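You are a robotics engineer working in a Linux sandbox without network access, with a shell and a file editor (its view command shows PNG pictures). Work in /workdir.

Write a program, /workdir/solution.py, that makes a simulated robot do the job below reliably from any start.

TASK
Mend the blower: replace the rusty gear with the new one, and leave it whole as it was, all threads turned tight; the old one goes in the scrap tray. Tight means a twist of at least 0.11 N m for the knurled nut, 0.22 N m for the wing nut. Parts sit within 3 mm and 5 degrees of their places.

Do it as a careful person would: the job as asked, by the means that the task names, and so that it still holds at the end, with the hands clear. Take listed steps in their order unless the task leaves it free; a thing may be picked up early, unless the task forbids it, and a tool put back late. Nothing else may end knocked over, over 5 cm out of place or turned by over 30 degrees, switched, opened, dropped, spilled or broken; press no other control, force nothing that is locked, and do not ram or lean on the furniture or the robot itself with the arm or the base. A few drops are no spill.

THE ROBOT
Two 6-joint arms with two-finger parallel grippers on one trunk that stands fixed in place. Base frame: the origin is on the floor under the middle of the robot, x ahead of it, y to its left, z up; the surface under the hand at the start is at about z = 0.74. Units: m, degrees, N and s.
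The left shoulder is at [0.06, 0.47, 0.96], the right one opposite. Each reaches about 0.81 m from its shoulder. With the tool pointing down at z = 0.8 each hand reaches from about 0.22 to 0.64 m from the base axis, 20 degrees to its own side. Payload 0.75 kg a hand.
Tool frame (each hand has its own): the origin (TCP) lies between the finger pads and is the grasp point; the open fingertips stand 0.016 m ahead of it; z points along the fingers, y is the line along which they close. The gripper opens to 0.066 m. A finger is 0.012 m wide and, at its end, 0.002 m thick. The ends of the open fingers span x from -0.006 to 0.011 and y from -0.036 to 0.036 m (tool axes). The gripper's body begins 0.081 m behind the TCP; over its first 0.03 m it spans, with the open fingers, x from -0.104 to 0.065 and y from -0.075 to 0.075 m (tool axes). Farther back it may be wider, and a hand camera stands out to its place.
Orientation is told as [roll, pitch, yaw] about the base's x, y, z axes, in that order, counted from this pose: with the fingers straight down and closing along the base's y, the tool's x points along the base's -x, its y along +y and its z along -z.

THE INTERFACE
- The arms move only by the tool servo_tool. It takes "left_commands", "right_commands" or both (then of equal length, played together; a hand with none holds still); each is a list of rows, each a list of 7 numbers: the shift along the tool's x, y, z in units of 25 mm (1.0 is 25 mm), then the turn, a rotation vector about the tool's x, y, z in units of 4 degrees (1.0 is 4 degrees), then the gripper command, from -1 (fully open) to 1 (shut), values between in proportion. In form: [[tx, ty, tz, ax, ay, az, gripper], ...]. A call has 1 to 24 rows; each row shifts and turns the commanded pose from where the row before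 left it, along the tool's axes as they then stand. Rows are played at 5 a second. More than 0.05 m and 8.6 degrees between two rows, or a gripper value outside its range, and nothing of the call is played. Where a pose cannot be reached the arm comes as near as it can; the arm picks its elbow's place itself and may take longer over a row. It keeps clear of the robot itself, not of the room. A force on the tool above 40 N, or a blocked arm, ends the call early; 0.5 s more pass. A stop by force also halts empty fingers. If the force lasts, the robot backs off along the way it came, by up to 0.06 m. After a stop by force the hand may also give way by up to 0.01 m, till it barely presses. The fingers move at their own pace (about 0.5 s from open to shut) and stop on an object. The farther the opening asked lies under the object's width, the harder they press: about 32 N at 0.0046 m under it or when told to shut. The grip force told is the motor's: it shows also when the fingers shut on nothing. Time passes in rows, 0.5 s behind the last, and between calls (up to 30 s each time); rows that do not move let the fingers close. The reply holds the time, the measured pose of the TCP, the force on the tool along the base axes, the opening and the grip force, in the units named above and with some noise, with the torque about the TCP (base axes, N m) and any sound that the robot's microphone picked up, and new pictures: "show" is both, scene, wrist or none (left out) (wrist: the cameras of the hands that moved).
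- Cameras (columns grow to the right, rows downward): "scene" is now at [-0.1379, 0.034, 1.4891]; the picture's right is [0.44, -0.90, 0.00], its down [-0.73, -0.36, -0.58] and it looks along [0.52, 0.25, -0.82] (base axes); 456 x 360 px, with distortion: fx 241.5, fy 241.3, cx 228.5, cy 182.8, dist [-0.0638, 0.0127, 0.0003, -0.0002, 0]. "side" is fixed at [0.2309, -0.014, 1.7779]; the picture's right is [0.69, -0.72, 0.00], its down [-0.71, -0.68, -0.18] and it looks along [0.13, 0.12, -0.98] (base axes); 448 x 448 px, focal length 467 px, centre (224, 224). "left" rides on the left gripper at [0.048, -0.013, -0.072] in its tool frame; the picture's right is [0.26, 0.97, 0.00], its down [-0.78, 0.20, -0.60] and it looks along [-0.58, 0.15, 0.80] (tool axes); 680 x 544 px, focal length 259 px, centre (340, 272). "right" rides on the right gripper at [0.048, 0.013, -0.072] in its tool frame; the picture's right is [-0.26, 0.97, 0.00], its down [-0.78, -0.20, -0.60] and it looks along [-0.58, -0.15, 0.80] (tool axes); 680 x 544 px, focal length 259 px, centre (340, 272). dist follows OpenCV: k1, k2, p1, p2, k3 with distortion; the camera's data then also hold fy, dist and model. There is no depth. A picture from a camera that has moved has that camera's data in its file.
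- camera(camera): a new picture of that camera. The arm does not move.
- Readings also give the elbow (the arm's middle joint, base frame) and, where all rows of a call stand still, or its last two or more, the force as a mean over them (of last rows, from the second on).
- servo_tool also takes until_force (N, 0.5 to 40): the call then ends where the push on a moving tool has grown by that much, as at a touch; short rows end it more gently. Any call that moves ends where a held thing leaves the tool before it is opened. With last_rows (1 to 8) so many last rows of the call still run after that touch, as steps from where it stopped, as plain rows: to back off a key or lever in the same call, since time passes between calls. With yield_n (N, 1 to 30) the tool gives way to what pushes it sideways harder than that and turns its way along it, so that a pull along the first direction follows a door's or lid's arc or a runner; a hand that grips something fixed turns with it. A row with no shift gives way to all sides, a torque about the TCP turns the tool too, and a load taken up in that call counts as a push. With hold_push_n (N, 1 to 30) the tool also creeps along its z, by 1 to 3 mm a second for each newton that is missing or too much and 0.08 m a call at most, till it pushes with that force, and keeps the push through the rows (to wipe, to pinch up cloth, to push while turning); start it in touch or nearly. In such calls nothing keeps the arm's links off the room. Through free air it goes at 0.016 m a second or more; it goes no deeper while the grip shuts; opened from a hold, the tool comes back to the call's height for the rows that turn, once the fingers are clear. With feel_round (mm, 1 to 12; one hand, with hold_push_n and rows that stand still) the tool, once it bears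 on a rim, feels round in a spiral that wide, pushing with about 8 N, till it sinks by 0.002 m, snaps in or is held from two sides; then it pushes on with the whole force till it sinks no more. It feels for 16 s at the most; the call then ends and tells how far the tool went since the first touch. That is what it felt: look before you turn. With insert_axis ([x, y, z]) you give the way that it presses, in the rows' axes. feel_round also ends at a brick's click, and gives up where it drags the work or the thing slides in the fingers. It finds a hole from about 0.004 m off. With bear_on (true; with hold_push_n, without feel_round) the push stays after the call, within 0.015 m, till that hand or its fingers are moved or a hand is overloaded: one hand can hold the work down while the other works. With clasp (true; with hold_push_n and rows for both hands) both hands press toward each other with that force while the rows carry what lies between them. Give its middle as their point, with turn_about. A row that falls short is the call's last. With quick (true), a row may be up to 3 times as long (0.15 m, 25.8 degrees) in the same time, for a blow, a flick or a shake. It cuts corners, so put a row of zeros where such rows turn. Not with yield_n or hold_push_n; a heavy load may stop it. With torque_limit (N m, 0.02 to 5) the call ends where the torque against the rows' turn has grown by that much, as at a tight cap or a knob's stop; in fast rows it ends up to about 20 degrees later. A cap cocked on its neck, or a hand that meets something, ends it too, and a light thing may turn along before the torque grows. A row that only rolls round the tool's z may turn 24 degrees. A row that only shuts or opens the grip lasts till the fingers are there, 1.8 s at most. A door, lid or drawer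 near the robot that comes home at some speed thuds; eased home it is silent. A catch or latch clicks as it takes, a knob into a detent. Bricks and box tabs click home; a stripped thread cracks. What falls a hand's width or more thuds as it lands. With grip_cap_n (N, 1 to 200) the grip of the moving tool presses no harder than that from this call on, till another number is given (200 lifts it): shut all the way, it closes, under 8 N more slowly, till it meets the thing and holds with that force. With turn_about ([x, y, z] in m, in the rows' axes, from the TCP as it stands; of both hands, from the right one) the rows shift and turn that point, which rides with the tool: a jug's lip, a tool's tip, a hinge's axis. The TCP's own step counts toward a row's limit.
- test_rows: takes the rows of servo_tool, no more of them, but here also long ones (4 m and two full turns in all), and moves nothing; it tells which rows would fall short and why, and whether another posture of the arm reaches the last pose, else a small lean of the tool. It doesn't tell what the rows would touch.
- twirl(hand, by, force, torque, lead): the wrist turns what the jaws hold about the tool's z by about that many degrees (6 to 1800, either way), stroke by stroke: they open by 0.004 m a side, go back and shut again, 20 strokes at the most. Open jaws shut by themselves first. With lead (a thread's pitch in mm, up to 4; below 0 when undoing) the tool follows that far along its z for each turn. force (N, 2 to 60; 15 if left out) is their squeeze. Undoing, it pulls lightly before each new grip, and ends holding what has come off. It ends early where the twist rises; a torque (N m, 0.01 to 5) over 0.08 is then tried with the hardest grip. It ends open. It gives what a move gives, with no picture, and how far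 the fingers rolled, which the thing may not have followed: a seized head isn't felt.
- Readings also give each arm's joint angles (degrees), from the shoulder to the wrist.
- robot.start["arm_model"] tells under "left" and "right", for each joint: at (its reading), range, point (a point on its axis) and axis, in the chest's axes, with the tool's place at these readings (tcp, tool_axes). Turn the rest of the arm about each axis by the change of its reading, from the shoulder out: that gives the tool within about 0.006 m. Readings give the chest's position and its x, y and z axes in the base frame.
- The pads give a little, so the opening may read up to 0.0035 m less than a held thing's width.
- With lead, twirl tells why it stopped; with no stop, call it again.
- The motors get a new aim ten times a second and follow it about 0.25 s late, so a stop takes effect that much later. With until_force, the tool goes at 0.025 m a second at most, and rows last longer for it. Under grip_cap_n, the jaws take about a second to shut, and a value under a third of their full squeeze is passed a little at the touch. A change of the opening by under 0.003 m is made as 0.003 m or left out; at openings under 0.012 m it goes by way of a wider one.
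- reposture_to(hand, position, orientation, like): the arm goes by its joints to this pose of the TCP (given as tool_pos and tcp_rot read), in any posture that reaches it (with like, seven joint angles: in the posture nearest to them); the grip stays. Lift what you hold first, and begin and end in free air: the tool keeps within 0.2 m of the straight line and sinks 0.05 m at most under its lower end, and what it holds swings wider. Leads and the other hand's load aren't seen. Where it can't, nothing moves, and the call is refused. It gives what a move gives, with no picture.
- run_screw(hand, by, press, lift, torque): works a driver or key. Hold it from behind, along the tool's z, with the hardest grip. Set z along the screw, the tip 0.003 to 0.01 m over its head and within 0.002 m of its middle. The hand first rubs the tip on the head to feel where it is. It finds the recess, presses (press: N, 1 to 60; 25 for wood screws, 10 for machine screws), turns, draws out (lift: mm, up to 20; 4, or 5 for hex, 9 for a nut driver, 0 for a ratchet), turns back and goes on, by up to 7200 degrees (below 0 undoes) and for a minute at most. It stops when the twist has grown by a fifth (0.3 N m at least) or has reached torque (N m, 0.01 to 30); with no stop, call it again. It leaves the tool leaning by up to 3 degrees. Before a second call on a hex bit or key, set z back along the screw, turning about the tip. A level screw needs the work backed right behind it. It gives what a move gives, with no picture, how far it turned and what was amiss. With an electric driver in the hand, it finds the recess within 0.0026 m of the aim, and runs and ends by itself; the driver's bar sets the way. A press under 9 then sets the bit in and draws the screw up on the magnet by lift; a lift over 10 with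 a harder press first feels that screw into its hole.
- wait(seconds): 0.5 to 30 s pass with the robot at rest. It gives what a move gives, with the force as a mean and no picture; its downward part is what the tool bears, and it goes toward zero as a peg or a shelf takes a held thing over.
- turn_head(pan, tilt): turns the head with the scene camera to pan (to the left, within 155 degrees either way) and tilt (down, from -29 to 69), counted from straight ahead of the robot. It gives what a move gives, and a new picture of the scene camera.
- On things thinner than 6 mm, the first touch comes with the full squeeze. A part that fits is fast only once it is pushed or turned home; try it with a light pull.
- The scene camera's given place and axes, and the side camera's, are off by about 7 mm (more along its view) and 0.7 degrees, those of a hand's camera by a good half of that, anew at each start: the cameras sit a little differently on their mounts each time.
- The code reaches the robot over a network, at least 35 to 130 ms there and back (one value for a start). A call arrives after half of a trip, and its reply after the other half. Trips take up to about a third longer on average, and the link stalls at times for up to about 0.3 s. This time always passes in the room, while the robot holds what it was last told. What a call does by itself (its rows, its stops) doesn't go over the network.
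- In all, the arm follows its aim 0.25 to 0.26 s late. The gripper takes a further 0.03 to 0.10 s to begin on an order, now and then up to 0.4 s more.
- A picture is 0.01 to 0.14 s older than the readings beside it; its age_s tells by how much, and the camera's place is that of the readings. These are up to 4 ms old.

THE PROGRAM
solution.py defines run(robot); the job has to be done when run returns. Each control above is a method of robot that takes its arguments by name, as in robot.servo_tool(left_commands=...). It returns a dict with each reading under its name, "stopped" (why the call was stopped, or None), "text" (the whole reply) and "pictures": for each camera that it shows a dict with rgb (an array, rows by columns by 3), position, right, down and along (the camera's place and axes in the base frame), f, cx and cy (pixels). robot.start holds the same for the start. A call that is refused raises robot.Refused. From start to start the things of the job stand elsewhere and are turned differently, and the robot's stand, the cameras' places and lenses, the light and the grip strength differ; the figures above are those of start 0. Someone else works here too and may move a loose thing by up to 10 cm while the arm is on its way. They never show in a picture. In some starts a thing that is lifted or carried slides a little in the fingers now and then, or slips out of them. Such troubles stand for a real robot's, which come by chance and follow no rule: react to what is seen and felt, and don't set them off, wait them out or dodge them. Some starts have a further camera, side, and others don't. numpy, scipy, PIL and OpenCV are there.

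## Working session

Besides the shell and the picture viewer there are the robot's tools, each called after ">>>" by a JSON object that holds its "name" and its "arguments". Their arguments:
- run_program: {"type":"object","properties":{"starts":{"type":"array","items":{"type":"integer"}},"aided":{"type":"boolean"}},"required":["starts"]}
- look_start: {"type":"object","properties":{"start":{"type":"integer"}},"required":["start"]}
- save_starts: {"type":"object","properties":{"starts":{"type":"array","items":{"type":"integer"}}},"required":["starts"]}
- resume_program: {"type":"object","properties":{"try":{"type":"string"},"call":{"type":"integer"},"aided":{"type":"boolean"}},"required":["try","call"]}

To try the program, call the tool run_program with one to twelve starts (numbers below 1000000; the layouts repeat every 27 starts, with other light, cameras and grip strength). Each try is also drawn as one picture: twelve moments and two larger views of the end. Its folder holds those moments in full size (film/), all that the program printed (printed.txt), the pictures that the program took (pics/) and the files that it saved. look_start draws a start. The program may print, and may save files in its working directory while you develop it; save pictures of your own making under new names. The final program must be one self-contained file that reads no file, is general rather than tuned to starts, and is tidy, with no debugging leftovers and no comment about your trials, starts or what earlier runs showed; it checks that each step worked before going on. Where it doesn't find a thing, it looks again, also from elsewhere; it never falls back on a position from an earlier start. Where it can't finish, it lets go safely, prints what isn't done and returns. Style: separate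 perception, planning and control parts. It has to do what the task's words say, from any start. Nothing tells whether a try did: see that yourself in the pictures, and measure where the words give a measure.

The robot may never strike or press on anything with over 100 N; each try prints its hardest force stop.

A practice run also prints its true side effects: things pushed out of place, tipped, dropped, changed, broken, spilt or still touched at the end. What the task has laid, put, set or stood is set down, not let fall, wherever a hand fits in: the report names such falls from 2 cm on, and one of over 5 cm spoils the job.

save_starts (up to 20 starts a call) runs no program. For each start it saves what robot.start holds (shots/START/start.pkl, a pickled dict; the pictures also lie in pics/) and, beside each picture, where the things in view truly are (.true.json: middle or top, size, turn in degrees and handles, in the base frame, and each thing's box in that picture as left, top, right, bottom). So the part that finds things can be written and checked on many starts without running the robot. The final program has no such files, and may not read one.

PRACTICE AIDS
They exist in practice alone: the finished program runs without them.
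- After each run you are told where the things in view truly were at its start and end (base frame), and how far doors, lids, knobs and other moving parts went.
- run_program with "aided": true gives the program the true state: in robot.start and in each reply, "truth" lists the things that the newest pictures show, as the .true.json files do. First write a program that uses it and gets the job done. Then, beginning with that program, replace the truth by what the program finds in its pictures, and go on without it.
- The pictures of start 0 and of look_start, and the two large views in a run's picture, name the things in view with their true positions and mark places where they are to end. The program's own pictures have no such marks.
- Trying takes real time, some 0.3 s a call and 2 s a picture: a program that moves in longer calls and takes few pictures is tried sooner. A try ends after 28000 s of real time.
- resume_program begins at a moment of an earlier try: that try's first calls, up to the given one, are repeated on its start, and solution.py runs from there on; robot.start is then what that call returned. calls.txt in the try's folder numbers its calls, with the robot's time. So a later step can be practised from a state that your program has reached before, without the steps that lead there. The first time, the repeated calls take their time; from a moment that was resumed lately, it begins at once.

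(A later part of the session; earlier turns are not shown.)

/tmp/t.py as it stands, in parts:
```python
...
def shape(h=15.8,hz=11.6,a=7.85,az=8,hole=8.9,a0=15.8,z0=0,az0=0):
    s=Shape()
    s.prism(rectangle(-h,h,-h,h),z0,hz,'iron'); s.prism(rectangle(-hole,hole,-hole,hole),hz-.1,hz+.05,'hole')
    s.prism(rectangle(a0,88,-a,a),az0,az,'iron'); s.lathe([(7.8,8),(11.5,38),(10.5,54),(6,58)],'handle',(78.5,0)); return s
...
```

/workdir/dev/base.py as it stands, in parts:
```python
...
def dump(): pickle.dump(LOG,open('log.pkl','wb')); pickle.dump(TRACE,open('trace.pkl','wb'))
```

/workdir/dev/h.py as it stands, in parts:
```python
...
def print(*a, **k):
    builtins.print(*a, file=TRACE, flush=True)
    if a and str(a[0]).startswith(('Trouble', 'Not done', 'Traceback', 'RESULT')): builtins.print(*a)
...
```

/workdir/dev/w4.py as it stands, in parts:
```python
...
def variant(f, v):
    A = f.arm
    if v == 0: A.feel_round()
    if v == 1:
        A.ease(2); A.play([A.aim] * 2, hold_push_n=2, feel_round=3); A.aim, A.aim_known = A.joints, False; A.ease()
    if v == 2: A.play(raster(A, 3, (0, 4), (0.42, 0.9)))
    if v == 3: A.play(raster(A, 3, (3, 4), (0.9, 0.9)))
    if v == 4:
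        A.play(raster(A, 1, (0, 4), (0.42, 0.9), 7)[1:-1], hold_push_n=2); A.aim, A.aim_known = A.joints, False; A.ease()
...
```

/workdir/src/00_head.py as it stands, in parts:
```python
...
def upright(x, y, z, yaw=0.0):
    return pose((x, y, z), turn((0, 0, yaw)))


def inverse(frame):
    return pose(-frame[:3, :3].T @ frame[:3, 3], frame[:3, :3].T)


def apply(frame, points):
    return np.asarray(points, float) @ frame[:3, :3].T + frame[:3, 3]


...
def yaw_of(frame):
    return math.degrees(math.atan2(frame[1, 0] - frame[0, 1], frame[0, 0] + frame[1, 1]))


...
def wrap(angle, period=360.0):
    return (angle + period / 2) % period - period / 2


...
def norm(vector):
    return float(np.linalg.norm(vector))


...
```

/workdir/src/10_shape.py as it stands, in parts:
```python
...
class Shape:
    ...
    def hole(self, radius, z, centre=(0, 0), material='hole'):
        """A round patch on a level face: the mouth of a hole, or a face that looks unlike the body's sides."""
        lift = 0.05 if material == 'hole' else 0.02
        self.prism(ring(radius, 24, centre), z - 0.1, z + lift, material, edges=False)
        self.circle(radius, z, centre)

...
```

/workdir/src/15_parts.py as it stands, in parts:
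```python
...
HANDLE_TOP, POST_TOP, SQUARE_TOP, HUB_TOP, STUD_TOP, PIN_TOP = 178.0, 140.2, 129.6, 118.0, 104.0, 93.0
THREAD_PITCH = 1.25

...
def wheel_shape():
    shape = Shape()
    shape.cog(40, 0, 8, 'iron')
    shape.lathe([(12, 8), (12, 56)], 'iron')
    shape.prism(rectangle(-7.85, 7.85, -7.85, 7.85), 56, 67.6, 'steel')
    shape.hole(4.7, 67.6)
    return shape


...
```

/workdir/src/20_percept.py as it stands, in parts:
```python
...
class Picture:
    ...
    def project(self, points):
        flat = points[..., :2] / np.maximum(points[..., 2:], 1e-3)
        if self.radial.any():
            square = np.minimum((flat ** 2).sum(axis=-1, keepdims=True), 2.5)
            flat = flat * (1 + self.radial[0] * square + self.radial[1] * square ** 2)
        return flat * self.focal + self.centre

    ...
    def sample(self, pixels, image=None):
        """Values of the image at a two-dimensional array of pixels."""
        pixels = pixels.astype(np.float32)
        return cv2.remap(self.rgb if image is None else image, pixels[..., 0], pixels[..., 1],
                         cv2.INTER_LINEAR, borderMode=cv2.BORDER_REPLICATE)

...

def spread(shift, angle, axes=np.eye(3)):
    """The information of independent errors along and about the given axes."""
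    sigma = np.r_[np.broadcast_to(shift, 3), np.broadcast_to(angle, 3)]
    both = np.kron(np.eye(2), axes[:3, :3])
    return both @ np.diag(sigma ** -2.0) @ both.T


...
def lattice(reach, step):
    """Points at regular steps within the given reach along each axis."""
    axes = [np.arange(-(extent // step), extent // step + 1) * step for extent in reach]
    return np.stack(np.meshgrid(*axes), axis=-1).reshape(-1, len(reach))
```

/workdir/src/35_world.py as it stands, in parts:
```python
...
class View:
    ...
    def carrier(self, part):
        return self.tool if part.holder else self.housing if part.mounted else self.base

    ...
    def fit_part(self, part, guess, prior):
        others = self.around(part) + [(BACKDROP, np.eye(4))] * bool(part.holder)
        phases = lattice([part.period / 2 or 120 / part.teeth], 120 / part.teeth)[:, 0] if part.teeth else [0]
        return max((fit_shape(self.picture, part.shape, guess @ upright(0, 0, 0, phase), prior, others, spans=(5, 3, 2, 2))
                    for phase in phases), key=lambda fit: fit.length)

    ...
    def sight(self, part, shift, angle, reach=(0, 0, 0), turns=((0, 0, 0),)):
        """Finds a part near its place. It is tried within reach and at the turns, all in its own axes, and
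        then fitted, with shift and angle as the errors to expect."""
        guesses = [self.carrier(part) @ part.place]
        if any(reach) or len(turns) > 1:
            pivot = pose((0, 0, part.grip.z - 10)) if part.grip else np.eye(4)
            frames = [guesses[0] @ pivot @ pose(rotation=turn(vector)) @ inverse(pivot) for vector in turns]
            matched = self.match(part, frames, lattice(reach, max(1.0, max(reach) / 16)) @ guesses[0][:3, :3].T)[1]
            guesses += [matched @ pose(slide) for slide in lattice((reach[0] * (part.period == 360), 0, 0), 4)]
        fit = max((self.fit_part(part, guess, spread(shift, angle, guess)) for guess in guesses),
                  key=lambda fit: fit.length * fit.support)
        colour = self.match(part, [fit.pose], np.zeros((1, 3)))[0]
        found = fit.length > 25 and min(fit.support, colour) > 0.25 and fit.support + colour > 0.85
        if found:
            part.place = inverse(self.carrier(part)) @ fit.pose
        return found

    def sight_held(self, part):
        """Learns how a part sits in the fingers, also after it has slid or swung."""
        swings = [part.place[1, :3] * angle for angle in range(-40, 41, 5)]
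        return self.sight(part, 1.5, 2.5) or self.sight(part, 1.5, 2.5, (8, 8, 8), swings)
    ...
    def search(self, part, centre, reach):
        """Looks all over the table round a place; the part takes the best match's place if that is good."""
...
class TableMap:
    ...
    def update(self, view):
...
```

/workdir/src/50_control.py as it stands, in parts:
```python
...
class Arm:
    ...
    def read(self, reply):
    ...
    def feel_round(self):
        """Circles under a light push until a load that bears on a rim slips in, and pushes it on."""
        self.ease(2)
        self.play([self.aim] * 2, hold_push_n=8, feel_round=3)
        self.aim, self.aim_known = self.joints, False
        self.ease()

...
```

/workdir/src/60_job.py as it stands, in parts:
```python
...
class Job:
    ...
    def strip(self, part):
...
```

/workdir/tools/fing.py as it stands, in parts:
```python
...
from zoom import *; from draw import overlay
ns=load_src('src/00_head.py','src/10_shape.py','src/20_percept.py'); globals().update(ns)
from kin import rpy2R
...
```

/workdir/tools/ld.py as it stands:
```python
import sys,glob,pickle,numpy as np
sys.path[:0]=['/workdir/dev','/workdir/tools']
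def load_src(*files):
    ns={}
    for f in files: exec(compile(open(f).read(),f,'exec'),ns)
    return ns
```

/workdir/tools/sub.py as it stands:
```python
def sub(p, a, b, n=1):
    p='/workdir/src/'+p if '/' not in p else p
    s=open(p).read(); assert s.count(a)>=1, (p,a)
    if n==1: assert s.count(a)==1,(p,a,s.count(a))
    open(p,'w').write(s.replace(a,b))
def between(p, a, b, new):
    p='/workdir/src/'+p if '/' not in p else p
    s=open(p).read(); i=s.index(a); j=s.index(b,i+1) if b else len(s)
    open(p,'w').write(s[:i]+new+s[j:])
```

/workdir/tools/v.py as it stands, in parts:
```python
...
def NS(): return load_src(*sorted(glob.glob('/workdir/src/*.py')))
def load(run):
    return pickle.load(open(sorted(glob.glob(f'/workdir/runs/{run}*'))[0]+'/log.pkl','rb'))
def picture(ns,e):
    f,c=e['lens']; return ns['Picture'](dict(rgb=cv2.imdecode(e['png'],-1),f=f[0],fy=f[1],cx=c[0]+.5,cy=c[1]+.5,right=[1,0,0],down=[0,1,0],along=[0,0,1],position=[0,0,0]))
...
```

```bash
cd /workdir; cat > tools/sq.py <<'E'
import sys; sys.path.insert(0,'/workdir/tools')
from v import *
ns=NS(); globals().update({k:v for k,v in ns.items() if not k.startswith('__')})
def square_scores(pic, frame, angles, z=67.6, offs=np.arange(6.6,9.3,0.3), half=5.5, p=1):
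    along=np.linspace(-half,half,12)
    sides=np.radians(angles[:,None]+np.arange(4)*90)[...,None,None]
    offs=np.r_[offs[0]-0.6,offs[0]-0.3,offs,offs[-1]+0.3,offs[-1]+0.6]
    x=np.cos(sides)*offs[:,None]-np.sin(sides)*along; y=np.sin(sides)*offs[:,None]+np.cos(sides)*along
    P=np.stack([x,y,np.full_like(x,z)],-1)
    px=pic.project(apply(frame,P)); c=pic.sample(px.reshape(-1,12,2)).reshape(*x.shape,3)
    m=np.log(c.mean(-1)+10).mean(-1)
    g=np.abs(m[...,2:]-m[...,:-2]).max(-1)
    return (g**p).sum(1)
if __name__=='__main__':
    import os
    D=[]
    for run in sorted(glob.glob('runs/054*')):
        L=pickle.load(open(run+'/log.pkl','rb'))
        for i,e in enumerate(L):
            if 'wheel' not in e['parts'] or 'wheel' in e['held'] or not e['truth']: continue
            T={t['name']:t for t in e['truth']}
            if 'crank wheel' not in T or 'blower housing' not in T: continue
            top=apply(e['parts']['wheel'],(0,0,67.6)); tl=apply(inverse(e['tool']),top)
            if not (norm(tl[:2])<25 and 0<tl[2]<75): continue
            h=inverse(e['housing'])@e['parts']['wheel']
            cr=inverse(e['housing'])@e['parts']['crank']
            if norm(h[:2,3]-(-40,0))<3 and norm(cr[:2,3]-(-40,0))<8: continue
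            if e['held']: continue
            D.append((run[-7:],i,e,wrap(T['crank wheel']['yaw']-T['blower housing']['yaw']-yaw_of(h),90),tl,norm(h[:2,3]-(-40,0))<3))
    pickle.dump(D,open('out/sq.pkl','wb'))
    angles=np.arange(-45,45,1.5)
    for run,i,e,d,tl,mounted in D:
        pic=picture(ns,e); s=square_scores(pic,e['parts']['wheel'],angles); s2=square_scores(pic,e['parts']['wheel'],angles,p=2)
        print(run,i,'M' if mounted else 'L',tl.round(),'true %.1f'%d,'est',angles[s.argmax()],angles[s2.argmax()],'err %.1f %.1f'%(wrap(angles[s.argmax()]-d,90),wrap(angles[s2.argmax()]-d,90)),'ratio %.2f'%(s.max()/np.median(s)))
E
python tools/sq.py
```

```text
_start1 68 M [ 1.  1. 29.] true -0.1 est 0.0 0.0 err 0.1 0.1 ratio 2.75
_start1 73 L [-1.  6. 33.] true 0.2 est -1.5 -1.5 err -1.7 -1.7 ratio 2.03
_start1 99 L [  5. -12.  66.] true 0.3 est 0.0 0.0 err -0.3 -0.3 ratio 2.82
_start1 100 L [-4.  6. 30.] true 0.5 est 0.0 0.0 err -0.5 -0.5 ratio 2.20
_start1 101 L [-1.  0.  1.] true 0.9 est -1.5 -1.5 err -2.4 -2.4 ratio 2.82
_start1 110 M [ 2.  2. 29.] true -1.0 est 0.0 0.0 err 1.0 1.0 ratio 2.32
_start1 169 M [ 1. -1. 39.] true 0.1 est -3.0 1.5 err -3.1 1.4 ratio 2.37
start10 67 M [ 1.  2. 26.] true 0.6 est 0.0 0.0 err -0.6 -0.6 ratio 2.96
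start10 72 L [-3.  5. 29.] true 0.4 est 0.0 0.0 err -0.4 -0.4 ratio 2.76
start10 90 L [-12.  -6.  60.] true 0.4 est 1.5 1.5 err 1.1 1.1 ratio 1.88
start10 91 L [-3.  4. 30.] true 1.4 est -16.5 -16.5 err -17.9 -17.9 ratio 1.94
start10 92 L [ -4. -15.  61.] true 1.4 est 43.5 43.5 err 42.1 42.1 ratio 1.31
start10 94 L [-4. 15. 63.] true 1.3 est 0.0 0.0 err -1.3 -1.3 ratio 2.31
start10 95 L [ 5. -4. 29.] true 0.8 est 0.0 0.0 err -0.8 -0.8 ratio 3.27
start10 103 M [-1. -3. 24.] true 0.2 est 0.0 0.0 err -0.2 -0.2 ratio 3.17
start10 165 M [ 1.  0. 39.] true -0.2 est 0.0 0.0 err 0.2 0.2 ratio 2.98
start11 74 M [ 0.  1. 30.] true -0.4 est 0.0 0.0 err 0.4 0.4 ratio 2.99
start11 79 L [-2.  0. 28.] true -0.1 est 0.0 0.0 err 0.1 0.1 ratio 3.66
start11 98 L [17. 10. 57.] true 8.9 est 9.0 9.0 err 0.1 0.1 ratio 2.81
start11 99 L [ 0. -0. 29.] true -9.2 est -9.0 -9.0 err 0.2 0.2 ratio 3.31
start11 100 L [-1. -1.  0.] true -0.6 est -1.5 -1.5 err -0.9 -0.9 ratio 3.99
start11 109 M [ 2.  1. 26.] true 0.5 est 0.0 0.0 err -0.5 -0.5 ratio 3.07
start12 71 M [ 1. -1. 30.] true -0.3 est 0.0 0.0 err 0.3 0.3 ratio 3.40
start12 76 L [ 1. -0. 29.] true 0.2 est 1.5 1.5 err 1.3 1.3 ratio 3.41
start12 95 L [-3.  2. 28.] true -26.1 est -1.5 -1.5 err 24.6 24.6 ratio 1.30
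start12 99 L [ 5.  1. 29.] true 0.3 est -1.5 -1.5 err -1.8 -1.8 ratio 4.41
start12 105 L [ 6. -0. 28.] true -0.0 est 0.0 0.0 err 0.0 0.0 ratio 3.74
start12 106 L [-18.  -0.  61.] true 0.0 est 0.0 0.0 err -0.0 -0.0 ratio 5.02
start12 107 L [ 2. -1. 28.] true -0.0 est -1.5 0.0 err -1.5 0.0 ratio 4.49
start12 117 M [ 2. -1. 27.] true -0.2 est 0.0 0.0 err 0.2 0.2 ratio 4.38
start12 122 M [18. 14. 51.] true 1.8 est 1.5 1.5 err -0.3 -0.3 ratio 2.97
start12 123 M [24. -2.  1.] true 1.8 est 1.5 1.5 err -0.3 -0.3 ratio 3.08
start12 145 M [22. -2.  1.] true 1.8 est 1.5 0.0 err -0.3 -1.8 ratio 3.09
start13 68 M [ 2.  1. 26.] true -0.3 est 0.0 0.0 err 0.3 0.3 ratio 3.39
start13 73 L [ 1.  2. 28.] true -0.9 est 0.0 0.0 err 0.9 0.9 ratio 3.75
_start2 69 M [-2.  1. 33.] true 1.4 est 0.0 0.0 err -1.4 -1.4 ratio 2.59
_start2 74 L [-4.  4. 36.] true -0.2 est -1.5 -1.5 err -1.3 -1.3 ratio 2.56
_start2 91 L [  4. -13.  67.] true -0.2 est 0.0 0.0 err 0.2 0.2 ratio 3.12
_start2 92 L [-5.  3. 34.] true 0.0 est -1.5 -1.5 err -1.5 -1.5 ratio 2.71
_start2 100 M [ 0.  1. 30.] true -0.7 est 0.0 0.0 err 0.7 0.7 ratio 3.23
_start2 172 M [ 1.  1. 41.] true 0.4 est 1.5 1.5 err 1.1 1.1 ratio 3.21
_start2 214 M [-1. -0. 40.] true -0.5 est 0.0 0.0 err 0.5 0.5 ratio 4.37
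_start3 70 M [ 2. -0. 29.] true 0.1 est 0.0 0.0 err -0.1 -0.1 ratio 3.52
_start3 75 L [ 2.  1. 27.] true 0.6 est 0.0 4.5 err -0.6 3.9 ratio 2.79
_start3 105 L [18. -9. 58.] true -8.4 est -7.5 -7.5 err 0.9 0.9 ratio 4.04
_start3 106 L [-1.  1. 28.] true 0.7 est 0.0 0.0 err -0.7 -0.7 ratio 3.87
_start3 115 M [ 3. -1. 24.] true -0.2 est -1.5 0.0 err -1.3 0.2 ratio 3.28
_start3 182 M [-2.  1. 38.] true 0.4 est 1.5 1.5 err 1.1 1.1 ratio 3.07
_start4 82 M [-2.  0. 33.] true -0.0 est 0.0 0.0 err 0.0 0.0 ratio 3.22
_start4 87 L [-4.  3. 34.] true 0.0 est -1.5 0.0 err -1.5 -0.0 ratio 3.02
_start4 104 L [ 15. -10.  67.] true 9.0 est 9.0 9.0 err -0.0 -0.0 ratio 3.22
_start4 105 L [-4. -0. 37.] true -0.2 est -1.5 -1.5 err -1.3 -1.3 ratio 3.15
_start4 114 M [-2. -3. 34.] true 0.1 est 0.0 0.0 err -0.1 -0.1 ratio 3.27
_start4 179 M [ 1. -1. 41.] true 0.3 est 0.0 0.0 err -0.3 -0.3 ratio 3.74
_start5 72 M [ 2. -1. 29.] true -0.5 est 0.0 0.0 err 0.5 0.5 ratio 2.61
_start5 77 L [ 1.  5. 31.] true 0.5 est -1.5 -1.5 err -2.0 -2.0 ratio 2.38
_start5 95 L [13. -5. 64.] true 0.6 est 1.5 1.5 err 0.9 0.9 ratio 2.83
_start5 96 L [-2.  5. 31.] true 0.4 est 0.0 0.0 err -0.4 -0.4 ratio 2.67
_start5 105 M [ 5. -1. 26.] true -0.6 est 0.0 0.0 err 0.6 0.6 ratio 2.46
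_start5 165 M [-0.  0. 40.] true -0.4 est 0.0 1.5 err 0.4 1.9 ratio 2.89
_start6 70 M [-2.  2. 30.] true 18.4 est 18.0 18.0 err -0.4 -0.4 ratio 3.11
_start6 75 L [-1.  3. 29.] true 0.6 est 0.0 0.0 err -0.6 -0.6 ratio 2.81
_start6 94 L [  1. -10.  66.] true 0.8 est 0.0 0.0 err -0.8 -0.8 ratio 2.85
_start6 95 L [ 0.  2. 32.] true 0.5 est -1.5 0.0 err -2.0 -0.5 ratio 3.13
_start6 103 M [ 2. -1. 27.] true 1.2 est 0.0 0.0 err -1.2 -1.2 ratio 2.54
_start6 167 M [-1. -0. 40.] true -1.0 est -3.0 -3.0 err -2.0 -2.0 ratio 3.18
_start6 208 M [-0.  4. 41.] true -0.0 est 0.0 -1.5 err 0.0 -1.5 ratio 3.07
_start6 214 M [-1.  1. 39.] true 9.1 est 7.5 7.5 err -1.6 -1.6 ratio 3.79
_start8 73 M [ 0.  2. 28.] true 0.0 est 0.0 0.0 err -0.0 -0.0 ratio 2.79
_start8 78 L [-2.  0. 26.] true 0.1 est 0.0 0.0 err -0.1 -0.1 ratio 4.28
_start8 95 L [ 16. -10.  61.] true -9.0 est -9.0 -9.0 err -0.0 -0.0 ratio 4.33
_start8 96 L [ 0. -1. 30.] true 9.1 est 9.0 9.0 err -0.1 -0.1 ratio 4.42
_start8 106 M [-0.  1. 24.] true 0.0 est 0.0 1.5 err -0.0 1.5 ratio 3.41
_start8 165 M [-1.  0. 39.] true -0.1 est 0.0 0.0 err 0.1 0.1 ratio 3.11
_start9 72 M [ 1. -1. 27.] true -0.2 est 0.0 0.0 err 0.2 0.2 ratio 3.06
_start9 77 L [ 0.  3. 31.] true -0.7 est 0.0 0.0 err 0.7 0.7 ratio 2.88
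_start9 96 L [ 11. -18.  63.] true -0.7 est 0.0 0.0 err 0.7 0.7 ratio 3.33
_start9 97 L [-1.  1. 28.] true -0.5 est 0.0 0.0 err 0.5 0.5 ratio 3.14
_start9 105 M [-1.  1. 28.] true 36.0 est 36.0 37.5 err -0.0 1.5 ratio 3.48
_start9 165 M [ 1.  2. 38.] true -0.3 est 0.0 0.0 err 0.3 0.3 ratio 3.31
_start9 208 M [-0. -1. 37.] true -9.1 est -9.0 -9.0 err 0.1 0.1 ratio 3.30
_start9 248 M [ 2.  1. 38.] true 9.0 est 9.0 9.0 err 0.0 0.0 ratio 3.34
```

```bash
cd /workdir; PYTHONPATH=tools python - <<'E'
from sub import *
sub('35_world.py',"phases = lattice([part.period / 2 or 120 / part.teeth], 120 / part.teeth)[:, 0] if part.teeth else [0]","phases = np.array([0, -120, 120]) / part.teeth if part.teeth else [0]")
sub('35_world.py',"""        if found:
            part.place = inverse(self.carrier(part)) @ fit.pose
        return found
""","""        if found:
            part.place = inverse(self.carrier(part)) @ fit.pose
        if found and part.period == 90 and not part.holder:
            pitch = 360 / part.teeth
            part.place = part.place @ upright(0, 0, 0, pitch * round(square_angle(self.picture, fit.pose) / pitch))
        return found
""")
sub('20_percept.py',"""def spread(shift""",'''def square_angle(picture, frame):
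    """How far the square on top of the crank wheel is turned against this pose of it; 0 if it does not show clearly."""
    angles = np.arange(-45, 45, 1.5)
    side = np.stack(np.meshgrid(np.arange(6, 9.9, 0.3), np.linspace(-5.5, 5.5, 12), WHEEL_HEIGHT, indexing='ij'), axis=-1)
    points = np.array([apply(frame @ upright(0, 0, 0, angle + quarter), side[:, :, 0])
                       for angle in angles for quarter in (0, 90, 180, 270)])
    lines = np.log(picture.sample(picture.project(points).reshape(-1, 12, 2)).mean(axis=2) + 10).mean(axis=1)
    lines = lines.reshape(len(angles), 4, -1)
    scores = np.abs(lines[..., 2:] - lines[..., :-2]).max(axis=2).sum(axis=1)
    return angles[scores.argmax()] if scores.max() > 2.1 * np.median(scores) else 0.0


def spread(shift''')
sub('15_parts.py',"56, 67.6, 'steel')\n    shape.hole(4.7, 67.6)","56, WHEEL_HEIGHT, 'steel')\n    shape.hole(4.7, WHEEL_HEIGHT)")
sub('15_parts.py',"THREAD_PITCH = 1.25","WHEEL_HEIGHT, THREAD_PITCH = 67.6, 1.25")
sub('50_control.py',"hold_push_n=8, feel_round=3","hold_push_n=2, feel_round=3")
E
python - <<'E'
import sys; sys.path.insert(0,'tools')
from v import *
ns=NS(); D=pickle.load(open('out/sq.pkl','rb'))
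print([ (r,i,round(ns['wrap'](ns['square_angle'](picture(ns,e),e['parts']['wheel'])-d,90),1)) for r,i,e,d,tl,m in D if abs(ns['wrap'](ns['square_angle'](picture(ns,e),e['parts']['wheel'])-d,90))>3])
E
grep -h "settle False" runs/055*/trace.txt | awk '{print $3,$5,$6,$7,$8,$9}' | head -60; grep -hc "settle True" runs/055*/trace.txt | paste -sd+ | bc;  grep -hc "settle False" runs/055*/trace.txt | paste -sd+ | bc
```

```text
[('_start1', 169, np.float64(-3.1)), ('start12', 95, 26.1)]
n=8 [ 1.2 2.1 -0.4 0.2]
n=8 [-1.2 1.2 -2.3 -0.2] tool
n=8 [0.5 0.1 1.5 0.1] tool
n=8 [ 2.5 -0.3 0.7 0.2]
n=8 [-0.4 0.7 -2. -0.1] tool
n=8 [-0.3 0.2 1.8 0. ]
n=8 [2.5 1.9 0.8 0.3] tool
n=8 [-0.1 -0.4 1.4 0. ]
n=8 [-0.4 0.1 1.3 -0.3] tool
n=8 [ 0.3 0.1 -0. -0.2]
n=8 [-2.1 -0.6 -1.3 0. ]
n=8 [ 0.6 -0.3 0.2 0.2]
n=8 [-1. 0.5 0.5 0.3] tool
n=8 [-0.6 0.5 -0.1 0.1] tool
n=8 [-1. -0.3 0.9 -0.2] tool
n=8 [ 2.1 -2.1 1.8 -0.
n=8 [ 0.5 -0.3 1.2 0.1]
n=8 [ 4.1 -1.8 3.7 0.2]
n=8 [ 3. -1.8 2.8 0.
n=8 [ 0.2 0. 0.2 -0.2]
n=8 [ 0.9 -0.7 1.8 0.1]
n=8 [-0.2 0.2 -0.1 -0. ]
n=8 [-13.6 7.9 -20.4 0.1] tool
n=8 [ 0. -0.8 0. 0.1]
n=8 [-0.1 0.5 2.1 -0.2] tool
n=8 [-0.3 0.1 -0.9 -0.1] tool
n=8 [-0.2 0.6 1. 0.1] tool
n=8 [-0.6 0.5 -0.2 0.1] tool
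n=8 [ 0. -0.5 1. -0.
n=8 [ 0.2 -0.7 0.9 -0.
n=8 [ 1.1 1.1 -0.7 0.3]
n=8 [ 0.5 -0.3 1.7 0.2]
n=8 [-0.5 0.8 -0.7 -0.1] tool
n=8 [ 0.3 -0.2 0.8 -0.1]
n=8 [-0.1 -0.2 -0.4 0. ]
n=8 [0. 0.5 1.4 0.1] tool
n=8 [-13.1 -8. -17.2 -0.9] tool
n=8 [ 1.2 -0. 0.6 -0.3]
n=8 [-0.9 0.4 0.5 -0. ]
n=8 [-0.4 -0.6 1.7 -0.2] tool
n=8 [ 2. 1.3 -1. 0.3]
n=8 [-0.4 -0.2 1. 0.1] tool
n=8 [ 1.4 0.2 -1.3 0.1]
n=8 [ 3.3 -1.7 4.3 0.2]
n=8 [-0.8 0.1 -1.1 -0.1] tool
n=8 [ 0. 0.1 -0.2 -0.1]
n=8 [ 1. 1.3 -0.1 0.3]
n=8 [ 1. 0.3 -1.9 0.4]
n=8 [ 5.5 3.9 -0.7 0.5]
n=8 [-1. 1.4 -3.8 -0.1] tool
n=8 [ -5.4 4.5 -21.7 0.2]
n=8 [-2.3 1.5 -1.9 -0.1] tool
n=8 [-1.4 -3.9 0.1 -0.2] tool
n=8 [-0.2 0.3 -0.8 0.2] tool
n=8 [-1.3 -0.1 -0.5 -0.1] tool
n=8 [-0.9 0.7 -1.3 0. ]
n=8 [-0.5 0.6 -1.6 -0.2] tool
n=8 [-1.2 0.5 0.5 -0.6] tool
n=8 [-1. 0.3 -0.6 -0.3] tool
n=8 [ 0.3 -0.9 2.2 -0.3]bash: bc: command not found
bash: bc: command not found
```

```bash
cd /workdir; cat > tools/st.py <<'E'
import sys,pickle,glob,numpy as np
np.set_printoptions(precision=2,suppress=True,linewidth=200,sign=' ',floatmode='fixed')
seqs=[]
for run in sorted(glob.glob('runs/%s*'%sys.argv[1])):
    P=pickle.load(open(run+'/plays.pkl','rb')); cur=[]
    for i,p in enumerate(P):
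        if 'settle' in p['by']: cur.append(i)
        else:
            if len(cur)>=8: seqs.append((run,P,cur))
            cur=[]
print(len(seqs))
for k in map(int,sys.argv[2:]):
    run,P,cur=seqs[k]; print(run,P[cur[0]]['call'],P[cur[0]]['q'].round(),P[cur[0]]['load'],P[cur[0]]['by'][-5:])
    for i in [cur[0]-1]+cur[:8]:
        p=P[i]; J=[0,1,2,4]
        print('  n%d da'%len(p['aims']),(p['aims'][-1]-p['aim0'])[J],'dq',(p['q']-p['q0'])[J],'lead',(p['aims'][-1]-p['q'])[J],'F',p['force'].round(0))
E
python tools/st.py 055 0 1 3 6 10 15 17 18
```

```text
78
runs/055_start1 199 [ 39.00  31.00  78.00   3.00  76.00  28.00] crank ['crank_trials', 'line_up', 'settle', 'step', 'a_play']
  n3 da [-1.60  7.46 -8.65 11.75] dq [-1.73  5.04 -8.19 11.03] lead [-0.50 -0.02 -1.75  0.98] F [-8.00  8.00 -1.00]
  n1 da [-0.35 -0.04 -0.03 -0.38] dq [-0.20  0.20 -0.24  0.22] lead [-0.65 -0.25 -1.54  0.38] F [-3.00  2.00  0.00]
  n1 da [-0.28 -0.04 -0.03 -0.35] dq [-0.27  0.02 -0.06 -0.15] lead [-0.66 -0.31 -1.51  0.19] F [-8.00  6.00 -1.00]
  n1 da [ 0.01 -0.03 -0.03 -0.18] dq [-0.04 -0.00  0.00 -0.11] lead [-0.61 -0.33 -1.54  0.12] F [-6.00  4.00 -0.00]
  n1 da [ 0.74 -0.03 -0.03 -0.10] dq [ 0.37  0.01  0.02 -0.18] lead [-0.24 -0.37 -1.59  0.20] F [-4.00  4.00 -0.00]
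  n1 da [-0.35 -0.03 -0.04  0.01] dq [ 0.04  0.01 -0.02 -0.06] lead [-0.63 -0.41 -1.61  0.27] F [-7.00  5.00 -0.00]
  n1 da [-0.35 -0.03 -0.04  0.07] dq [-0.31 -0.02 -0.00 -0.00] lead [-0.66 -0.41 -1.64  0.34] F [-5.00  4.00 -1.00]
  n1 da [-0.06 -0.03 -0.04  0.08] dq [-0.15  0.05 -0.09  0.05] lead [-0.58 -0.49 -1.59  0.37] F [-7.00  4.00 -2.00]
  n1 da [ 0.75 -0.03 -0.04  0.12] dq [ 0.37  0.03 -0.02 -0.02] lead [-0.20 -0.55 -1.61  0.51] F [-4.00  4.00 -0.00]
runs/055_start1 283 [41.00 29.00 82.00 -1.00 70.00 31.00] crank ['crank_trials', 'line_up', 'settle', 'step', 'a_play']
  n1 da [-0.18  0.10  0.12 -0.25] dq [ 0.01  0.05  0.11 -0.17] lead [-0.17 -0.34 -0.12 -0.21] F [ 2.00 -1.00  4.00]
  n1 da [-0.11  0.00  0.00 -0.07] dq [-0.02 -0.04  0.25 -0.35] lead [-0.25 -0.29 -0.36  0.08] F [ 2.00 -2.00  3.00]
  n1 da [-0.10  0.00  0.00 -0.07] dq [-0.10  0.05 -0.01  0.01] lead [-0.25 -0.35 -0.35  0.00] F [-0.00  1.00  2.00]
  n1 da [ 0.38  0.00  0.00 -0.08] dq [ 0.03  0.06  0.01  0.01] lead [ 0.10 -0.41 -0.36 -0.09] F [-1.00  2.00  1.00]
  n1 da [-0.01  0.00  0.00 -0.12] dq [ 0.03  0.09  0.01  0.04] lead [ 0.06 -0.50 -0.37 -0.25] F [-4.00  4.00  1.00]
  n2 da [-0.02 -1.76 -0.20  0.66] dq [-0.02  0.01 -0.03  0.47] lead [ 0.06 -2.27 -0.53 -0.06] F [ 0.00  0.00 -4.00]
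  n1 da [-0.02 -0.16 -0.19 -0.13] dq [ 0.03 -0.06 -0.04 -0.26] lead [ 0.01 -2.36 -0.68  0.07] F [ 7.00 -6.00 -3.00]
  n1 da [-0.16  0.00  0.01 -0.25] dq [-0.02  0.06 -0.06 -0.14] lead [-0.12 -2.42 -0.62 -0.04] F [ 4.00 -4.00 -4.00]
  n1 da [-0.05  0.00  0.01 -0.11] dq [ 0.02 -0.05  0.02 -0.06] lead [-0.19 -2.36 -0.63 -0.09] F [ 4.00 -4.00 -4.00]
runs/055_start1 360 [41.00 28.00 83.00 -1.00 68.00 31.00] crank ['crank_trials', 'line_up', 'settle', 'step', 'a_play']
  n1 da [ 0.70  0.15  0.20  0.01] dq [ 0.38 -0.00  0.43 -0.33] lead [-0.23  0.13 -0.27  0.08] F [ 2.00 -1.00  2.00]
  n1 da [-0.32 -0.02 -0.02  0.19] dq [ 0.05  0.03  0.04  0.08] lead [-0.60  0.08 -0.34  0.20] F [-2.00  1.00  1.00]
  n1 da [-0.25 -0.01 -0.02  0.08] dq [-0.26  0.10 -0.06  0.30] lead [-0.59 -0.04 -0.30 -0.01] F [-2.00  1.00  1.00]
  n1 da [-0.08 -0.01 -0.01 -0.11] dq [-0.06  0.04  0.07  0.03] lead [-0.61 -0.09 -0.38 -0.15] F [-7.00  6.00 -1.00]
  n1 da [-0.01 -0.01 -0.01 -0.22] dq [-0.01  0.01 -0.02  0.01] lead [-0.61 -0.11 -0.36 -0.37] F [-7.00  6.00 -2.00]
  n1 da [-0.00 -0.01 -0.01 -0.20] dq [-0.03  0.06 -0.07 -0.40] lead [-0.59 -0.18 -0.30 -0.18] F [-4.00  3.00 -0.00]
  n1 da [-0.02 -0.01 -0.02  0.15] dq [-0.01 -0.00  0.03 -0.02] lead [-0.60 -0.19 -0.35 -0.01] F [-2.00  2.00 -0.00]
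  n1 da [-0.01 -0.01 -0.02  0.13] dq [-0.02  0.01  0.01 -0.01] lead [-0.59 -0.21 -0.37  0.14] F [ 0.00 -1.00  2.00]
  n1 da [ 0.01 -0.01 -0.02  0.14] dq [ 0.03  0.01 -0.00  0.04] lead [-0.62 -0.24 -0.38  0.24] F [-2.00  1.00 -1.00]
runs/055_start1 938 [  44.00   39.00   77.00    0.00   66.00  125.00] None ['grasp', 'settle', 'step', 'a_play']
  n1 da [ 0.12  0.14  0.08 -0.34] dq [-0.01  0.35 -0.12 -0.01] lead [ 0.49 -0.11 -0.04 -0.67] F [-2.00  1.00  3.00]
  n1 da [ 0.11 -0.08 -0.04 -0.02] dq [ 0.17  0.01  0.58 -1.03] lead [ 0.42 -0.20 -0.66  0.34] F [ 4.00 -3.00  2.00]
  n2 da [-0.55 -2.34 -0.17  0.31] dq [-0.13 -0.19 -0.04  0.51] lead [ 0.00 -2.35 -0.79  0.14] F [ 1.00 -1.00 -6.00]
  n1 da [ 0.19 -0.17 -0.09 -0.05] dq [-0.01 -0.33  0.04 -0.01] lead [ 0.20 -2.19 -0.92  0.10] F [ 0.00 -1.00 -6.00]
  n1 da [ 0.16  0.07  0.04 -0.30] dq [ 0.01  0.01 -0.29  0.14] lead [ 0.35 -2.12 -0.59 -0.35] F [ 2.00 -2.00 -5.00]
  n2 da [ 0.14  1.73  0.10 -0.03] dq [ 0.14 -0.03  0.01 -0.49] lead [ 0.35 -0.37 -0.50  0.11] F [ 4.00 -4.00  2.00]
  n1 da [-0.01  0.20  0.11  0.06] dq [ 0.00 -0.04  0.11 -0.07] lead [ 0.34 -0.14 -0.50  0.24] F [ 3.00 -3.00  2.00]
  n1 da [-0.01  0.18  0.10  0.03] dq [ 0.01  0.02  0.04 -0.04] lead [ 0.33  0.02 -0.44  0.32] F [ 1.00 -2.00  3.00]
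  n1 da [-0.49  0.14  0.08  0.06] dq [-0.29  0.13 -0.13  0.22] lead [ 0.13  0.03 -0.23  0.15] F [-0.00 -1.00  3.00]
runs/055_start11 317 [46.00 20.00 96.00 -5.00 62.00 94.00] crank ['crank_trials', 'line_up', 'settle', 'step', 'a_play']
  n1 da [-0.14  0.20  0.21 -0.09] dq [-0.05  0.40  0.04 -0.02] lead [-0.45  0.24  0.06 -0.61] F [ 1.00  0.00  2.00]
  n1 da [ 0.57  0.08  0.08  0.20] dq [ 0.32  0.17 -0.04  0.04] lead [-0.20  0.15  0.18 -0.45] F [ 1.00 -2.00  1.00]
  n1 da [-0.28  0.08  0.08  0.18] dq [ 0.05  0.01  0.10  0.07] lead [-0.53  0.22  0.16 -0.34] F [ 1.00 -2.00  3.00]
  n1 da [-0.29  0.08  0.08  0.02] dq [-0.24 -0.01  0.28 -0.08] lead [-0.58  0.31 -0.04 -0.24] F [ 2.00 -2.00  3.00]
  n2 da [-0.05 -2.36 -0.12  0.63] dq [-0.18 -0.27  0.02  0.56] lead [-0.46 -1.78 -0.19 -0.16] F [ 8.00 -9.00 -4.00]
  n1 da [ 0.65  0.09  0.08 -0.59] dq [ 0.36  0.00  0.02 -0.01] lead [-0.16 -1.69 -0.12 -0.74] F [ 4.00 -4.00 -5.00]
  n1 da [-0.24  0.09  0.08 -0.60] dq [ 0.05 -0.00  0.04 -0.73] lead [-0.46 -1.60 -0.08 -0.61] F [ 9.00 -8.00 -3.00]
  n1 da [-0.28  0.09  0.08 -0.13] dq [-0.18 -0.07  0.07 -0.20] lead [-0.56 -1.45 -0.07 -0.55] F [ 9.00 -8.00 -2.00]
  n1 da [-0.10  0.09  0.08 -0.05] dq [-0.09 -0.04  0.17 -0.23] lead [-0.57 -1.32 -0.15 -0.37] F [ 8.00 -8.00 -1.00]
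runs/055_start14 27 [  43.00   27.00   84.00   -1.00   71.00 -169.00] None ['stroke', 'approach_nut', 'settle', 'step', 'a_play']
  n1 da [ 0.10  0.06  0.07 -0.20] dq [ 0.23  0.15  0.02 -0.07] lead [ 0.06 -0.40  0.03 -0.31] F [ 0.00  0.00  4.00]
  n1 da [-0.29 -0.00  0.00 -0.08] dq [-0.04  0.05 -0.05  0.09] lead [-0.19 -0.45  0.08 -0.48] F [ 2.00 -2.00  3.00]
  n1 da [-0.11 -0.05 -0.06 -0.00] dq [-0.18  0.01  0.02 -0.04] lead [-0.12 -0.51 -0.01 -0.45] F [-2.00  1.00  2.00]
  n1 da [ 0.28 -0.07 -0.08  0.02] dq [ 0.03  0.09  0.01 -0.00] lead [ 0.13 -0.67 -0.09 -0.42] F [-5.00  6.00  1.00]
  n2 da [ 0.04 -1.53 -0.14  0.77] dq [ 0.07 -0.07  0.15  0.04] lead [ 0.10 -2.12 -0.38  0.30] F [ 11.00 -10.00  -1.00]
  n1 da [ 0.01 -0.13 -0.15 -0.04] dq [ 0.05 -0.01 -0.00  0.01] lead [ 0.06 -2.25 -0.53  0.25] F [ 4.00 -3.00 -4.00]
  n1 da [-0.20 -0.13 -0.14 -0.06] dq [ 0.02 -0.05 -0.05  0.22] lead [-0.15 -2.32 -0.62 -0.03] F [ 2.00 -2.00 -4.00]
  n1 da [-0.03 -0.08 -0.08 -0.25] dq [-0.04 -0.03 -0.01 -0.06] lead [-0.14 -2.37 -0.69 -0.22] F [-1.00 -0.00 -6.00]
  n1 da [ 0.03 -0.06 -0.06 -0.24] dq [-0.02 -0.03 -0.10 -0.17] lead [-0.09 -2.39 -0.65 -0.29] F [ 2.00 -1.00 -3.00]
runs/055_start14 216 [43.00 28.00 82.00 -0.00 72.00 25.00] crank ['crank_trials', 'line_up', 'settle', 'step', 'a_play']
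  n1 da [-0.05  0.10  0.11  0.18] dq [ 0.03  0.29  0.06 -0.13] lead [-0.17 -0.75 -0.46  0.24] F [-7.00  7.00 -2.00]
  n1 da [-0.04  0.01 -0.00  0.32] dq [-0.03  0.02 -0.03  0.10] lead [-0.19 -0.77 -0.43  0.46] F [-4.00  4.00 -0.00]
  n1 da [-0.04  0.01 -0.00  0.28] dq [ 0.00  0.04 -0.05  0.14] lead [-0.23 -0.81 -0.38  0.60] F [-0.00  0.00 -1.00]
  n1 da [-0.02  0.01  0.00  0.22] dq [-0.06  0.00  0.02  0.07] lead [-0.18 -0.80 -0.40  0.75] F [-1.00 -1.00 -0.00]
  n1 da [ 0.03  0.01  0.00  0.15] dq [ 0.02  0.14 -0.07  0.96] lead [-0.17 -0.94 -0.32 -0.06] F [-10.00  10.00  -2.00]
  n2 da [ 0.30 -1.31 -0.18  0.13] dq [ 0.19  0.10 -0.18  0.22] lead [-0.07 -2.35 -0.32 -0.14] F [-0.00  0.00 -6.00]
  n1 da [-0.16 -0.15 -0.17 -0.16] dq [-0.05 -0.03 -0.07  0.01] lead [-0.17 -2.47 -0.42 -0.31] F [-2.00  2.00 -6.00]
  n1 da [-0.05 -0.00  0.01 -0.42] dq [-0.10 -0.04 -0.04 -0.05] lead [-0.12 -2.43 -0.36 -0.68] F [-2.00  2.00 -5.00]
  n1 da [ 0.23  0.00  0.01 -0.32] dq [ 0.13 -0.00 -0.00 -0.58] lead [-0.02 -2.43 -0.35 -0.42] F [ 4.00 -3.00 -4.00]
runs/055_start14 253 [44.00 29.00 81.00 -1.00 74.00 25.00] crank ['crank_trials', 'line_up', 'settle', 'step', 'a_play']
  n2 da [ 0.40  2.80  0.24 -0.24] dq [ 0.20  0.44  0.20 -0.18] lead [ 0.18 -0.78 -0.05  0.02] F [-3.00  3.00 -1.00]
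  n1 da [ 0.12  0.02  0.02  0.24] dq [ 0.18  0.10 -0.04  0.08] lead [ 0.13 -0.86  0.01  0.19] F [ 3.00 -3.00  1.00]
  n1 da [-0.27  0.02  0.02  0.20] dq [-0.16  0.00  0.07 -0.08] lead [ 0.03 -0.84 -0.05  0.47] F [ 2.00 -2.00  0.00]
  n1 da [ 0.11  0.02  0.02  0.18] dq [-0.05  0.09 -0.04  0.53] lead [ 0.18 -0.91  0.01  0.12] F [-4.00  5.00 -0.00]
  n2 da [ 0.12 -1.34 -0.17  0.27] dq [ 0.09  0.02  0.05  0.06] lead [ 0.20 -2.27 -0.22  0.33] F [ 8.00 -6.00 -3.00]
  n1 da [ 0.03 -0.18 -0.20  0.13] dq [ 0.02 -0.07  0.07  0.22] lead [ 0.21 -2.38 -0.49  0.23] F [-1.00  1.00 -6.00]
  n1 da [ 0.00 -0.16 -0.18 -0.13] dq [ 0.06 -0.03 -0.02 -0.00] lead [ 0.15 -2.51 -0.66  0.11] F [-1.00  2.00 -7.00]
  n1 da [ 0.01 -0.14 -0.15 -0.15] dq [ 0.05  0.06 -0.16  0.10] lead [ 0.11 -2.71 -0.65 -0.13] F [-2.00  1.00 -5.00]
  n1 da [-0.24  0.01  0.03 -0.40] dq [-0.03 -0.03 -0.13 -0.20] lead [-0.11 -2.67 -0.49 -0.34] F [ 2.00 -2.00 -5.00]
```

```bash
cd /workdir; for f in runs/054*/printed.txt runs/055*/trace.txt; do grep -nH "settle False" $f; done | python -c "
import sys,re,numpy as np
for l in sys.stdin:
    m=re.search(r'miss \[(.*?)\]',l); v=np.array(m.group(1).split(),float)
    op=float(re.search(r'op ([\d.]+)',l).group(1))
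    if np.linalg.norm(v[:3])>2.6: print(l.strip()[5:].replace('printed.txt','').replace('trace.txt','')[:150])
"; grep -h "did not get down" runs/054*/printed.txt runs/055*/trace.txt | sort | uniq -c
```

```text
054_start1/:377:    settle False n=8 miss [-1.7  1.4 -3.9 -0.1] tool [-38.5   2.6 209.1] sw 122 lean 2.3 op 23.8 push -3.6 Tz -0.01
054_start1/:414:    settle False n=8 miss [ 1.  -1.4  2.  -0. ] tool [ -8.9  -0.4 137.2] sw 124 lean 2.8 op 37.8 push -10.7 Tz -0.01
054_start1/:654:    settle False n=8 miss [ 0.8 -1.1  2.4  0.1] tool [-41.1   0.5 147.6] sw -150 lean 0.6 op 31.6 push -9.4 Tz 0.05
054_start11/:411:    settle False n=8 miss [2.4 0.8 1.3 0.3] tool [ -9.2  -2.3 137. ] sw 5 lean 0.4 op 37.6 push -8.7 Tz 0.03
054_start11/:438:    settle False n=8 miss [-1.6  1.4 -2.   0.6] tool [ -7.9  -0.6 126.3] sw 6 lean 5.1 op 37.7 push 17.4 Tz 0.51
054_start11/:444:    settle False n=8 miss [ 5.4  0.8 -1.8  1.3] tool [ -5.4  -0.4 116. ] sw 4 lean 7.9 op 37.8 push -3.3 Tz 0.07
054_start2/:185:    settle False n=8 miss [ 2.   1.7 -2.5  0.3] tool [ 71.8  -2.  126.6] sw -49 lean 0.7 op 25.5 push 1.0 Tz 0.00
054_start2/:360:    settle False n=8 miss [ 2.2  1.4  1.3 -0. ] tool [ -6.7  -1.8 137.1] sw 134 lean 2.7 op 38.0 push -2.5 Tz 0.03
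054_start2/:616:    settle False n=8 miss [ 2.1 -1.1  1.7  0.1] tool [-40.6  -2.1 147.6] sw 41 lean 2.7 op 31.8 push -7.5 Tz 0.01
054_start2/:684:    settle False n=8 miss [ 1.8 -1.8  1.2  0.1] tool [-42.4  -2.3 148.1] sw 41 lean 2.2 op 31.8 push -2.2 Tz -0.03
054_start2/:738:    settle False n=8 miss [ 2.  -2.   1.8 -0. ] tool [-42.1  -2.1 147.6] sw 40 lean 1.5 op 31.8 push -8.6 Tz 0.04
054_start4/:245:    settle False n=8 miss [ 1.9 -1.9  1.3  0.5] tool [-10.1  -2.  102. ] sw 140 lean 1.5 op 53.6 push -5.2 Tz 0.01
054_start4/:256:    settle False n=8 miss [ 2.1 -1.3  1.3 -0.1] tool [ -9.5  -2.  102.1] sw 141 lean 1.0 op 53.6 push -6.8 Tz -0.07
054_start4/:448:    settle False n=8 miss [-0.2 -1.1 -2.4 -0.3] tool [ 67.5   0.7 128.7] sw 167 lean 3.9 op 17.5 push 0.6 Tz 0.01
054_start4/:454:    settle False n=8 miss [ 1.  -2.8  1.  -0.8] tool [ 66.   -0.2 125.4] sw 167 lean 3.5 op 17.5 push -6.5 Tz -0.01
054_start4/:485:    settle False n=8 miss [-1.6  1.7 -2.3 -0. ] tool [ 71.8   1.5 125.5] sw 60 lean 3.4 op 25.9 push -0.6 Tz -0.02
054_start5/:202:    settle False n=8 miss [-3.8  4.5 -3.3 -0.1] tool [ 74.7   3.5 122.3] sw -60 lean 4.1 op 29.9 push -2.7 Tz 0.02
054_start5/:414:    settle False n=8 miss [-0.6  1.  -4.2 -0.3] tool [ 70.3  -0.6 129.6] sw 169 lean 3.5 op 18.0 push -8.3 Tz 0.03
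054_start9/:927:    settle False n=8 miss [-0.1 -1.5  2.5 -0.1] tool [-41.9  -0.7 147.4] sw 17 lean 0.7 op 31.4 push -8.0 Tz 0.04
055_start1/:111:    settle False n=8 miss [-1.2  1.2 -2.3 -0.2] tool [-40.2   1.2 150.9] sw 28 lean 3.3 op 31.6 push -2.2 Tz 0.07
055_start1/:167:    settle False n=8 miss [ 2.5 -0.3  0.7  0.2] tool [-39.4  -1.8 151. ] sw 32 lean 2.3 op 31.6 push -9.1 Tz 0.02
055_start1/:207:    settle False n=8 miss [2.5 1.9 0.8 0.3] tool [-37.1  -2.6 150.6] sw 32 lean 3.9 op 31.3 push -2.1 Tz 0.07
055_start11/:154:    settle False n=8 miss [ 2.1 -2.1  1.8 -0. ] tool [-42.5  -0.6 148. ] sw 97 lean 1.6 op 31.4 push -8.5 Tz 0.02
055_start11/:169:    settle False n=8 miss [ 4.1 -1.8  3.7  0.2] tool [-43.7  -1.9 146.1] sw 94 lean 1.5 op 31.4 push -3.1 Tz 0.00
055_start11/:172:    settle False n=8 miss [ 3.  -1.8  2.8  0. ] tool [-42.9  -0.3 145.3] sw 93 lean 2.1 op 31.4 push -3.6 Tz 0.02
055_start11/:520:    settle False n=8 miss [-13.6   7.9 -20.4   0.1] tool [-106.   125.3   37.3] sw 90 lean 2.4 op 41.1 push 26.8 Tz 0.03
055_start15/:443:    settle False n=8 miss [-13.1  -8.  -17.2  -0.9] tool [-103.  -146.9   38.1] sw 17 lean 6.1 op 39.0 push 21.8 Tz -0.06
055_start16/:187:    settle False n=8 miss [ 3.3 -1.7  4.3  0.2] tool [-41.5  -4.2 146.4] sw 34 lean 2.3 op 31.3 push -8.8 Tz 0.02
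055_start16/:239:    settle False n=8 miss [ 5.5  3.9 -0.7  0.5] tool [-35.9  -4.7 150.9] sw 36 lean 4.4 op 31.3 push -2.0 Tz 0.04
055_start16/:333:    settle False n=8 miss [-1.   1.4 -3.8 -0.1] tool [ 71.    1.4 123.8] sw -46 lean 2.6 op 25.9 push -0.2 Tz 0.02
055_start16/:405:    settle False n=8 miss [ -5.4   4.5 -21.7   0.2] tool [  3.    6.4 111.4] sw 127 lean 6.6 op 31.6 push 36.1 Tz -0.21
055_start16/:444:    settle False n=8 miss [-2.3  1.5 -1.9 -0.1] tool [-207.1 -141.7   17.8] sw 63 lean 0.2 op 41.3 push 35.2 Tz 0.04
055_start17/:112:    settle False n=8 miss [-1.4 -3.9  0.1 -0.2] tool [-43.1  -1.3 150.5] sw -10 lean 2.4 op 31.6 push -1.9 Tz 0.01
055_start17/:488:    settle False n=8 miss [-11.1   3.5 -19.4  -0.3] tool [-153.5 -111.1   32.5] sw 62 lean 2.4 op 42.0 push 3.3 Tz 0.06
055_start18/:188:    settle False n=8 miss [1.4 1.7 2.  0.4] tool [-40.4  -1.2 148. ] sw 60 lean 6.7 op 31.7 push -11.6 Tz 0.03
055_start18/:459:    settle False n=8 miss [-2.5  0.3 -5.4 -0.3] tool [-182.8  187.6   23.8] sw 6 lean 0.7 op 41.6 push 22.4 Tz 0.24
055_start19/:202:    settle False n=8 miss [1.4 3.3 0.8 0.3] tool [-38.1  -3.4 150.3] sw 56 lean 3.4 op 31.7 push -1.7 Tz 0.05
055_start19/:444:    settle False n=8 miss [-2.4  2.9 -2.8 -0.2] tool [-174.5  -64.6   20.4] sw 87 lean 1.3 op 41.0 push 42.9 Tz -0.13
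055_start19/:457:    settle False n=8 miss [-4.   1.9 -5.4 -0.2] tool [-209.3   37.1   22.8] sw 76 lean 2.8 op 41.9 push 9.0 Tz -0.03
055_start2/:104:    settle False n=8 miss [ 2.5 -1.4  1.5 -0.1] tool [-40.4  -3.1 149.7] sw 41 lean 1.0 op 31.8 push -7.3 Tz 0.01
055_start2/:425:    settle False n=8 miss [-0.7 -3.1  1.2 -0.9] tool [-163.1 -146.1   36.4] sw 69 lean 2.1 op 30.0 push -5.6 Tz 0.03
055_start2/:440:    settle False n=8 miss [-17.3   6.7 -31.7  -0. ] tool [-195.2   73.5   53.1] sw -26 lean 3.6 op 42.3 push 24.9 Tz -0.14
055_start7/:355:    settle False n=8 miss [-1.9  1.7 -1.4 -0.2] tool [-84.4   2.  121.5] sw -11 lean 1.1 op 30.1 push -7.2 Tz 0.04
055_start9/:170:    settle False n=8 miss [2.2 1.8 0.5 0.4] tool [-36.6  -1.6 151.2] sw 26 lean 1.3 op 31.4 push -2.3 Tz -0.04
055_start9/:363:    settle False n=8 miss [ 0.9  1.7 -2.1  0.5] tool [ 72.   -0.3 122.1] sw -11 lean 0.7 op 29.9 push -6.8 Tz 0.00
      4 Trouble crank the hand did not get down to the crank
      4 Trouble knurl the hand did not get down to the knurled nut
      1 Trouble new the hand did not get down to the new gear
      1 Trouble rusty the hand did not get down to the rusty gear
      1 Trouble: the hand did not get down to the gear bridge.
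      1 Trouble: the hand did not get down to the outer wing nut.
```

```bash
cd /workdir; cat > tools/st2.py <<'E'
import sys,pickle,glob,numpy as np
np.set_printoptions(precision=2,suppress=True,linewidth=200,sign=' ',floatmode='fixed')
for a in sys.argv[1:]:
    run,line=a.split(':'); P=pickle.load(open('runs/'+run+'/plays.pkl','rb'))
    T=open('runs/'+run+'/trace.txt').read().split('\n')[:int(line)]
    k=sum('settle False' in l or 'settle True n=8' in l for l in T)-1
    seqs=[];cur=[]
    for i,p in enumerate(P):
        if 'settle' in p['by']: cur.append(i)
        else:
            if len(cur)>=8: seqs.append(cur)
            cur=[]
    cur=seqs[k]; print(a,P[cur[0]]['q'].round(),P[cur[0]]['load'],T[-1][:60])
    for i in [cur[0]-1]+cur[:8]:
        p=P[i]; J=[0,1,2,4]
        print('  n%d da'%len(p['aims']),(p['aims'][-1]-p['aim0'])[J],'dq',(p['q']-p['q0'])[J],'lead',(p['aims'][-1]-p['q'])[J])
E
python tools/st2.py 055_start16:333 055_start7:355 055_start9:363 055_start2:104 055_start11:169 055_start16:239
```

```text
Traceback (most recent call last):
  File "/workdir/tools/st2.py", line 13, in <module>
    cur=seqs[k]; print(a,P[cur[0]]['q'].round(),P[cur[0]]['load'],T[-1][:60])
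        ~~~~^^^
IndexError: list index out of range
```

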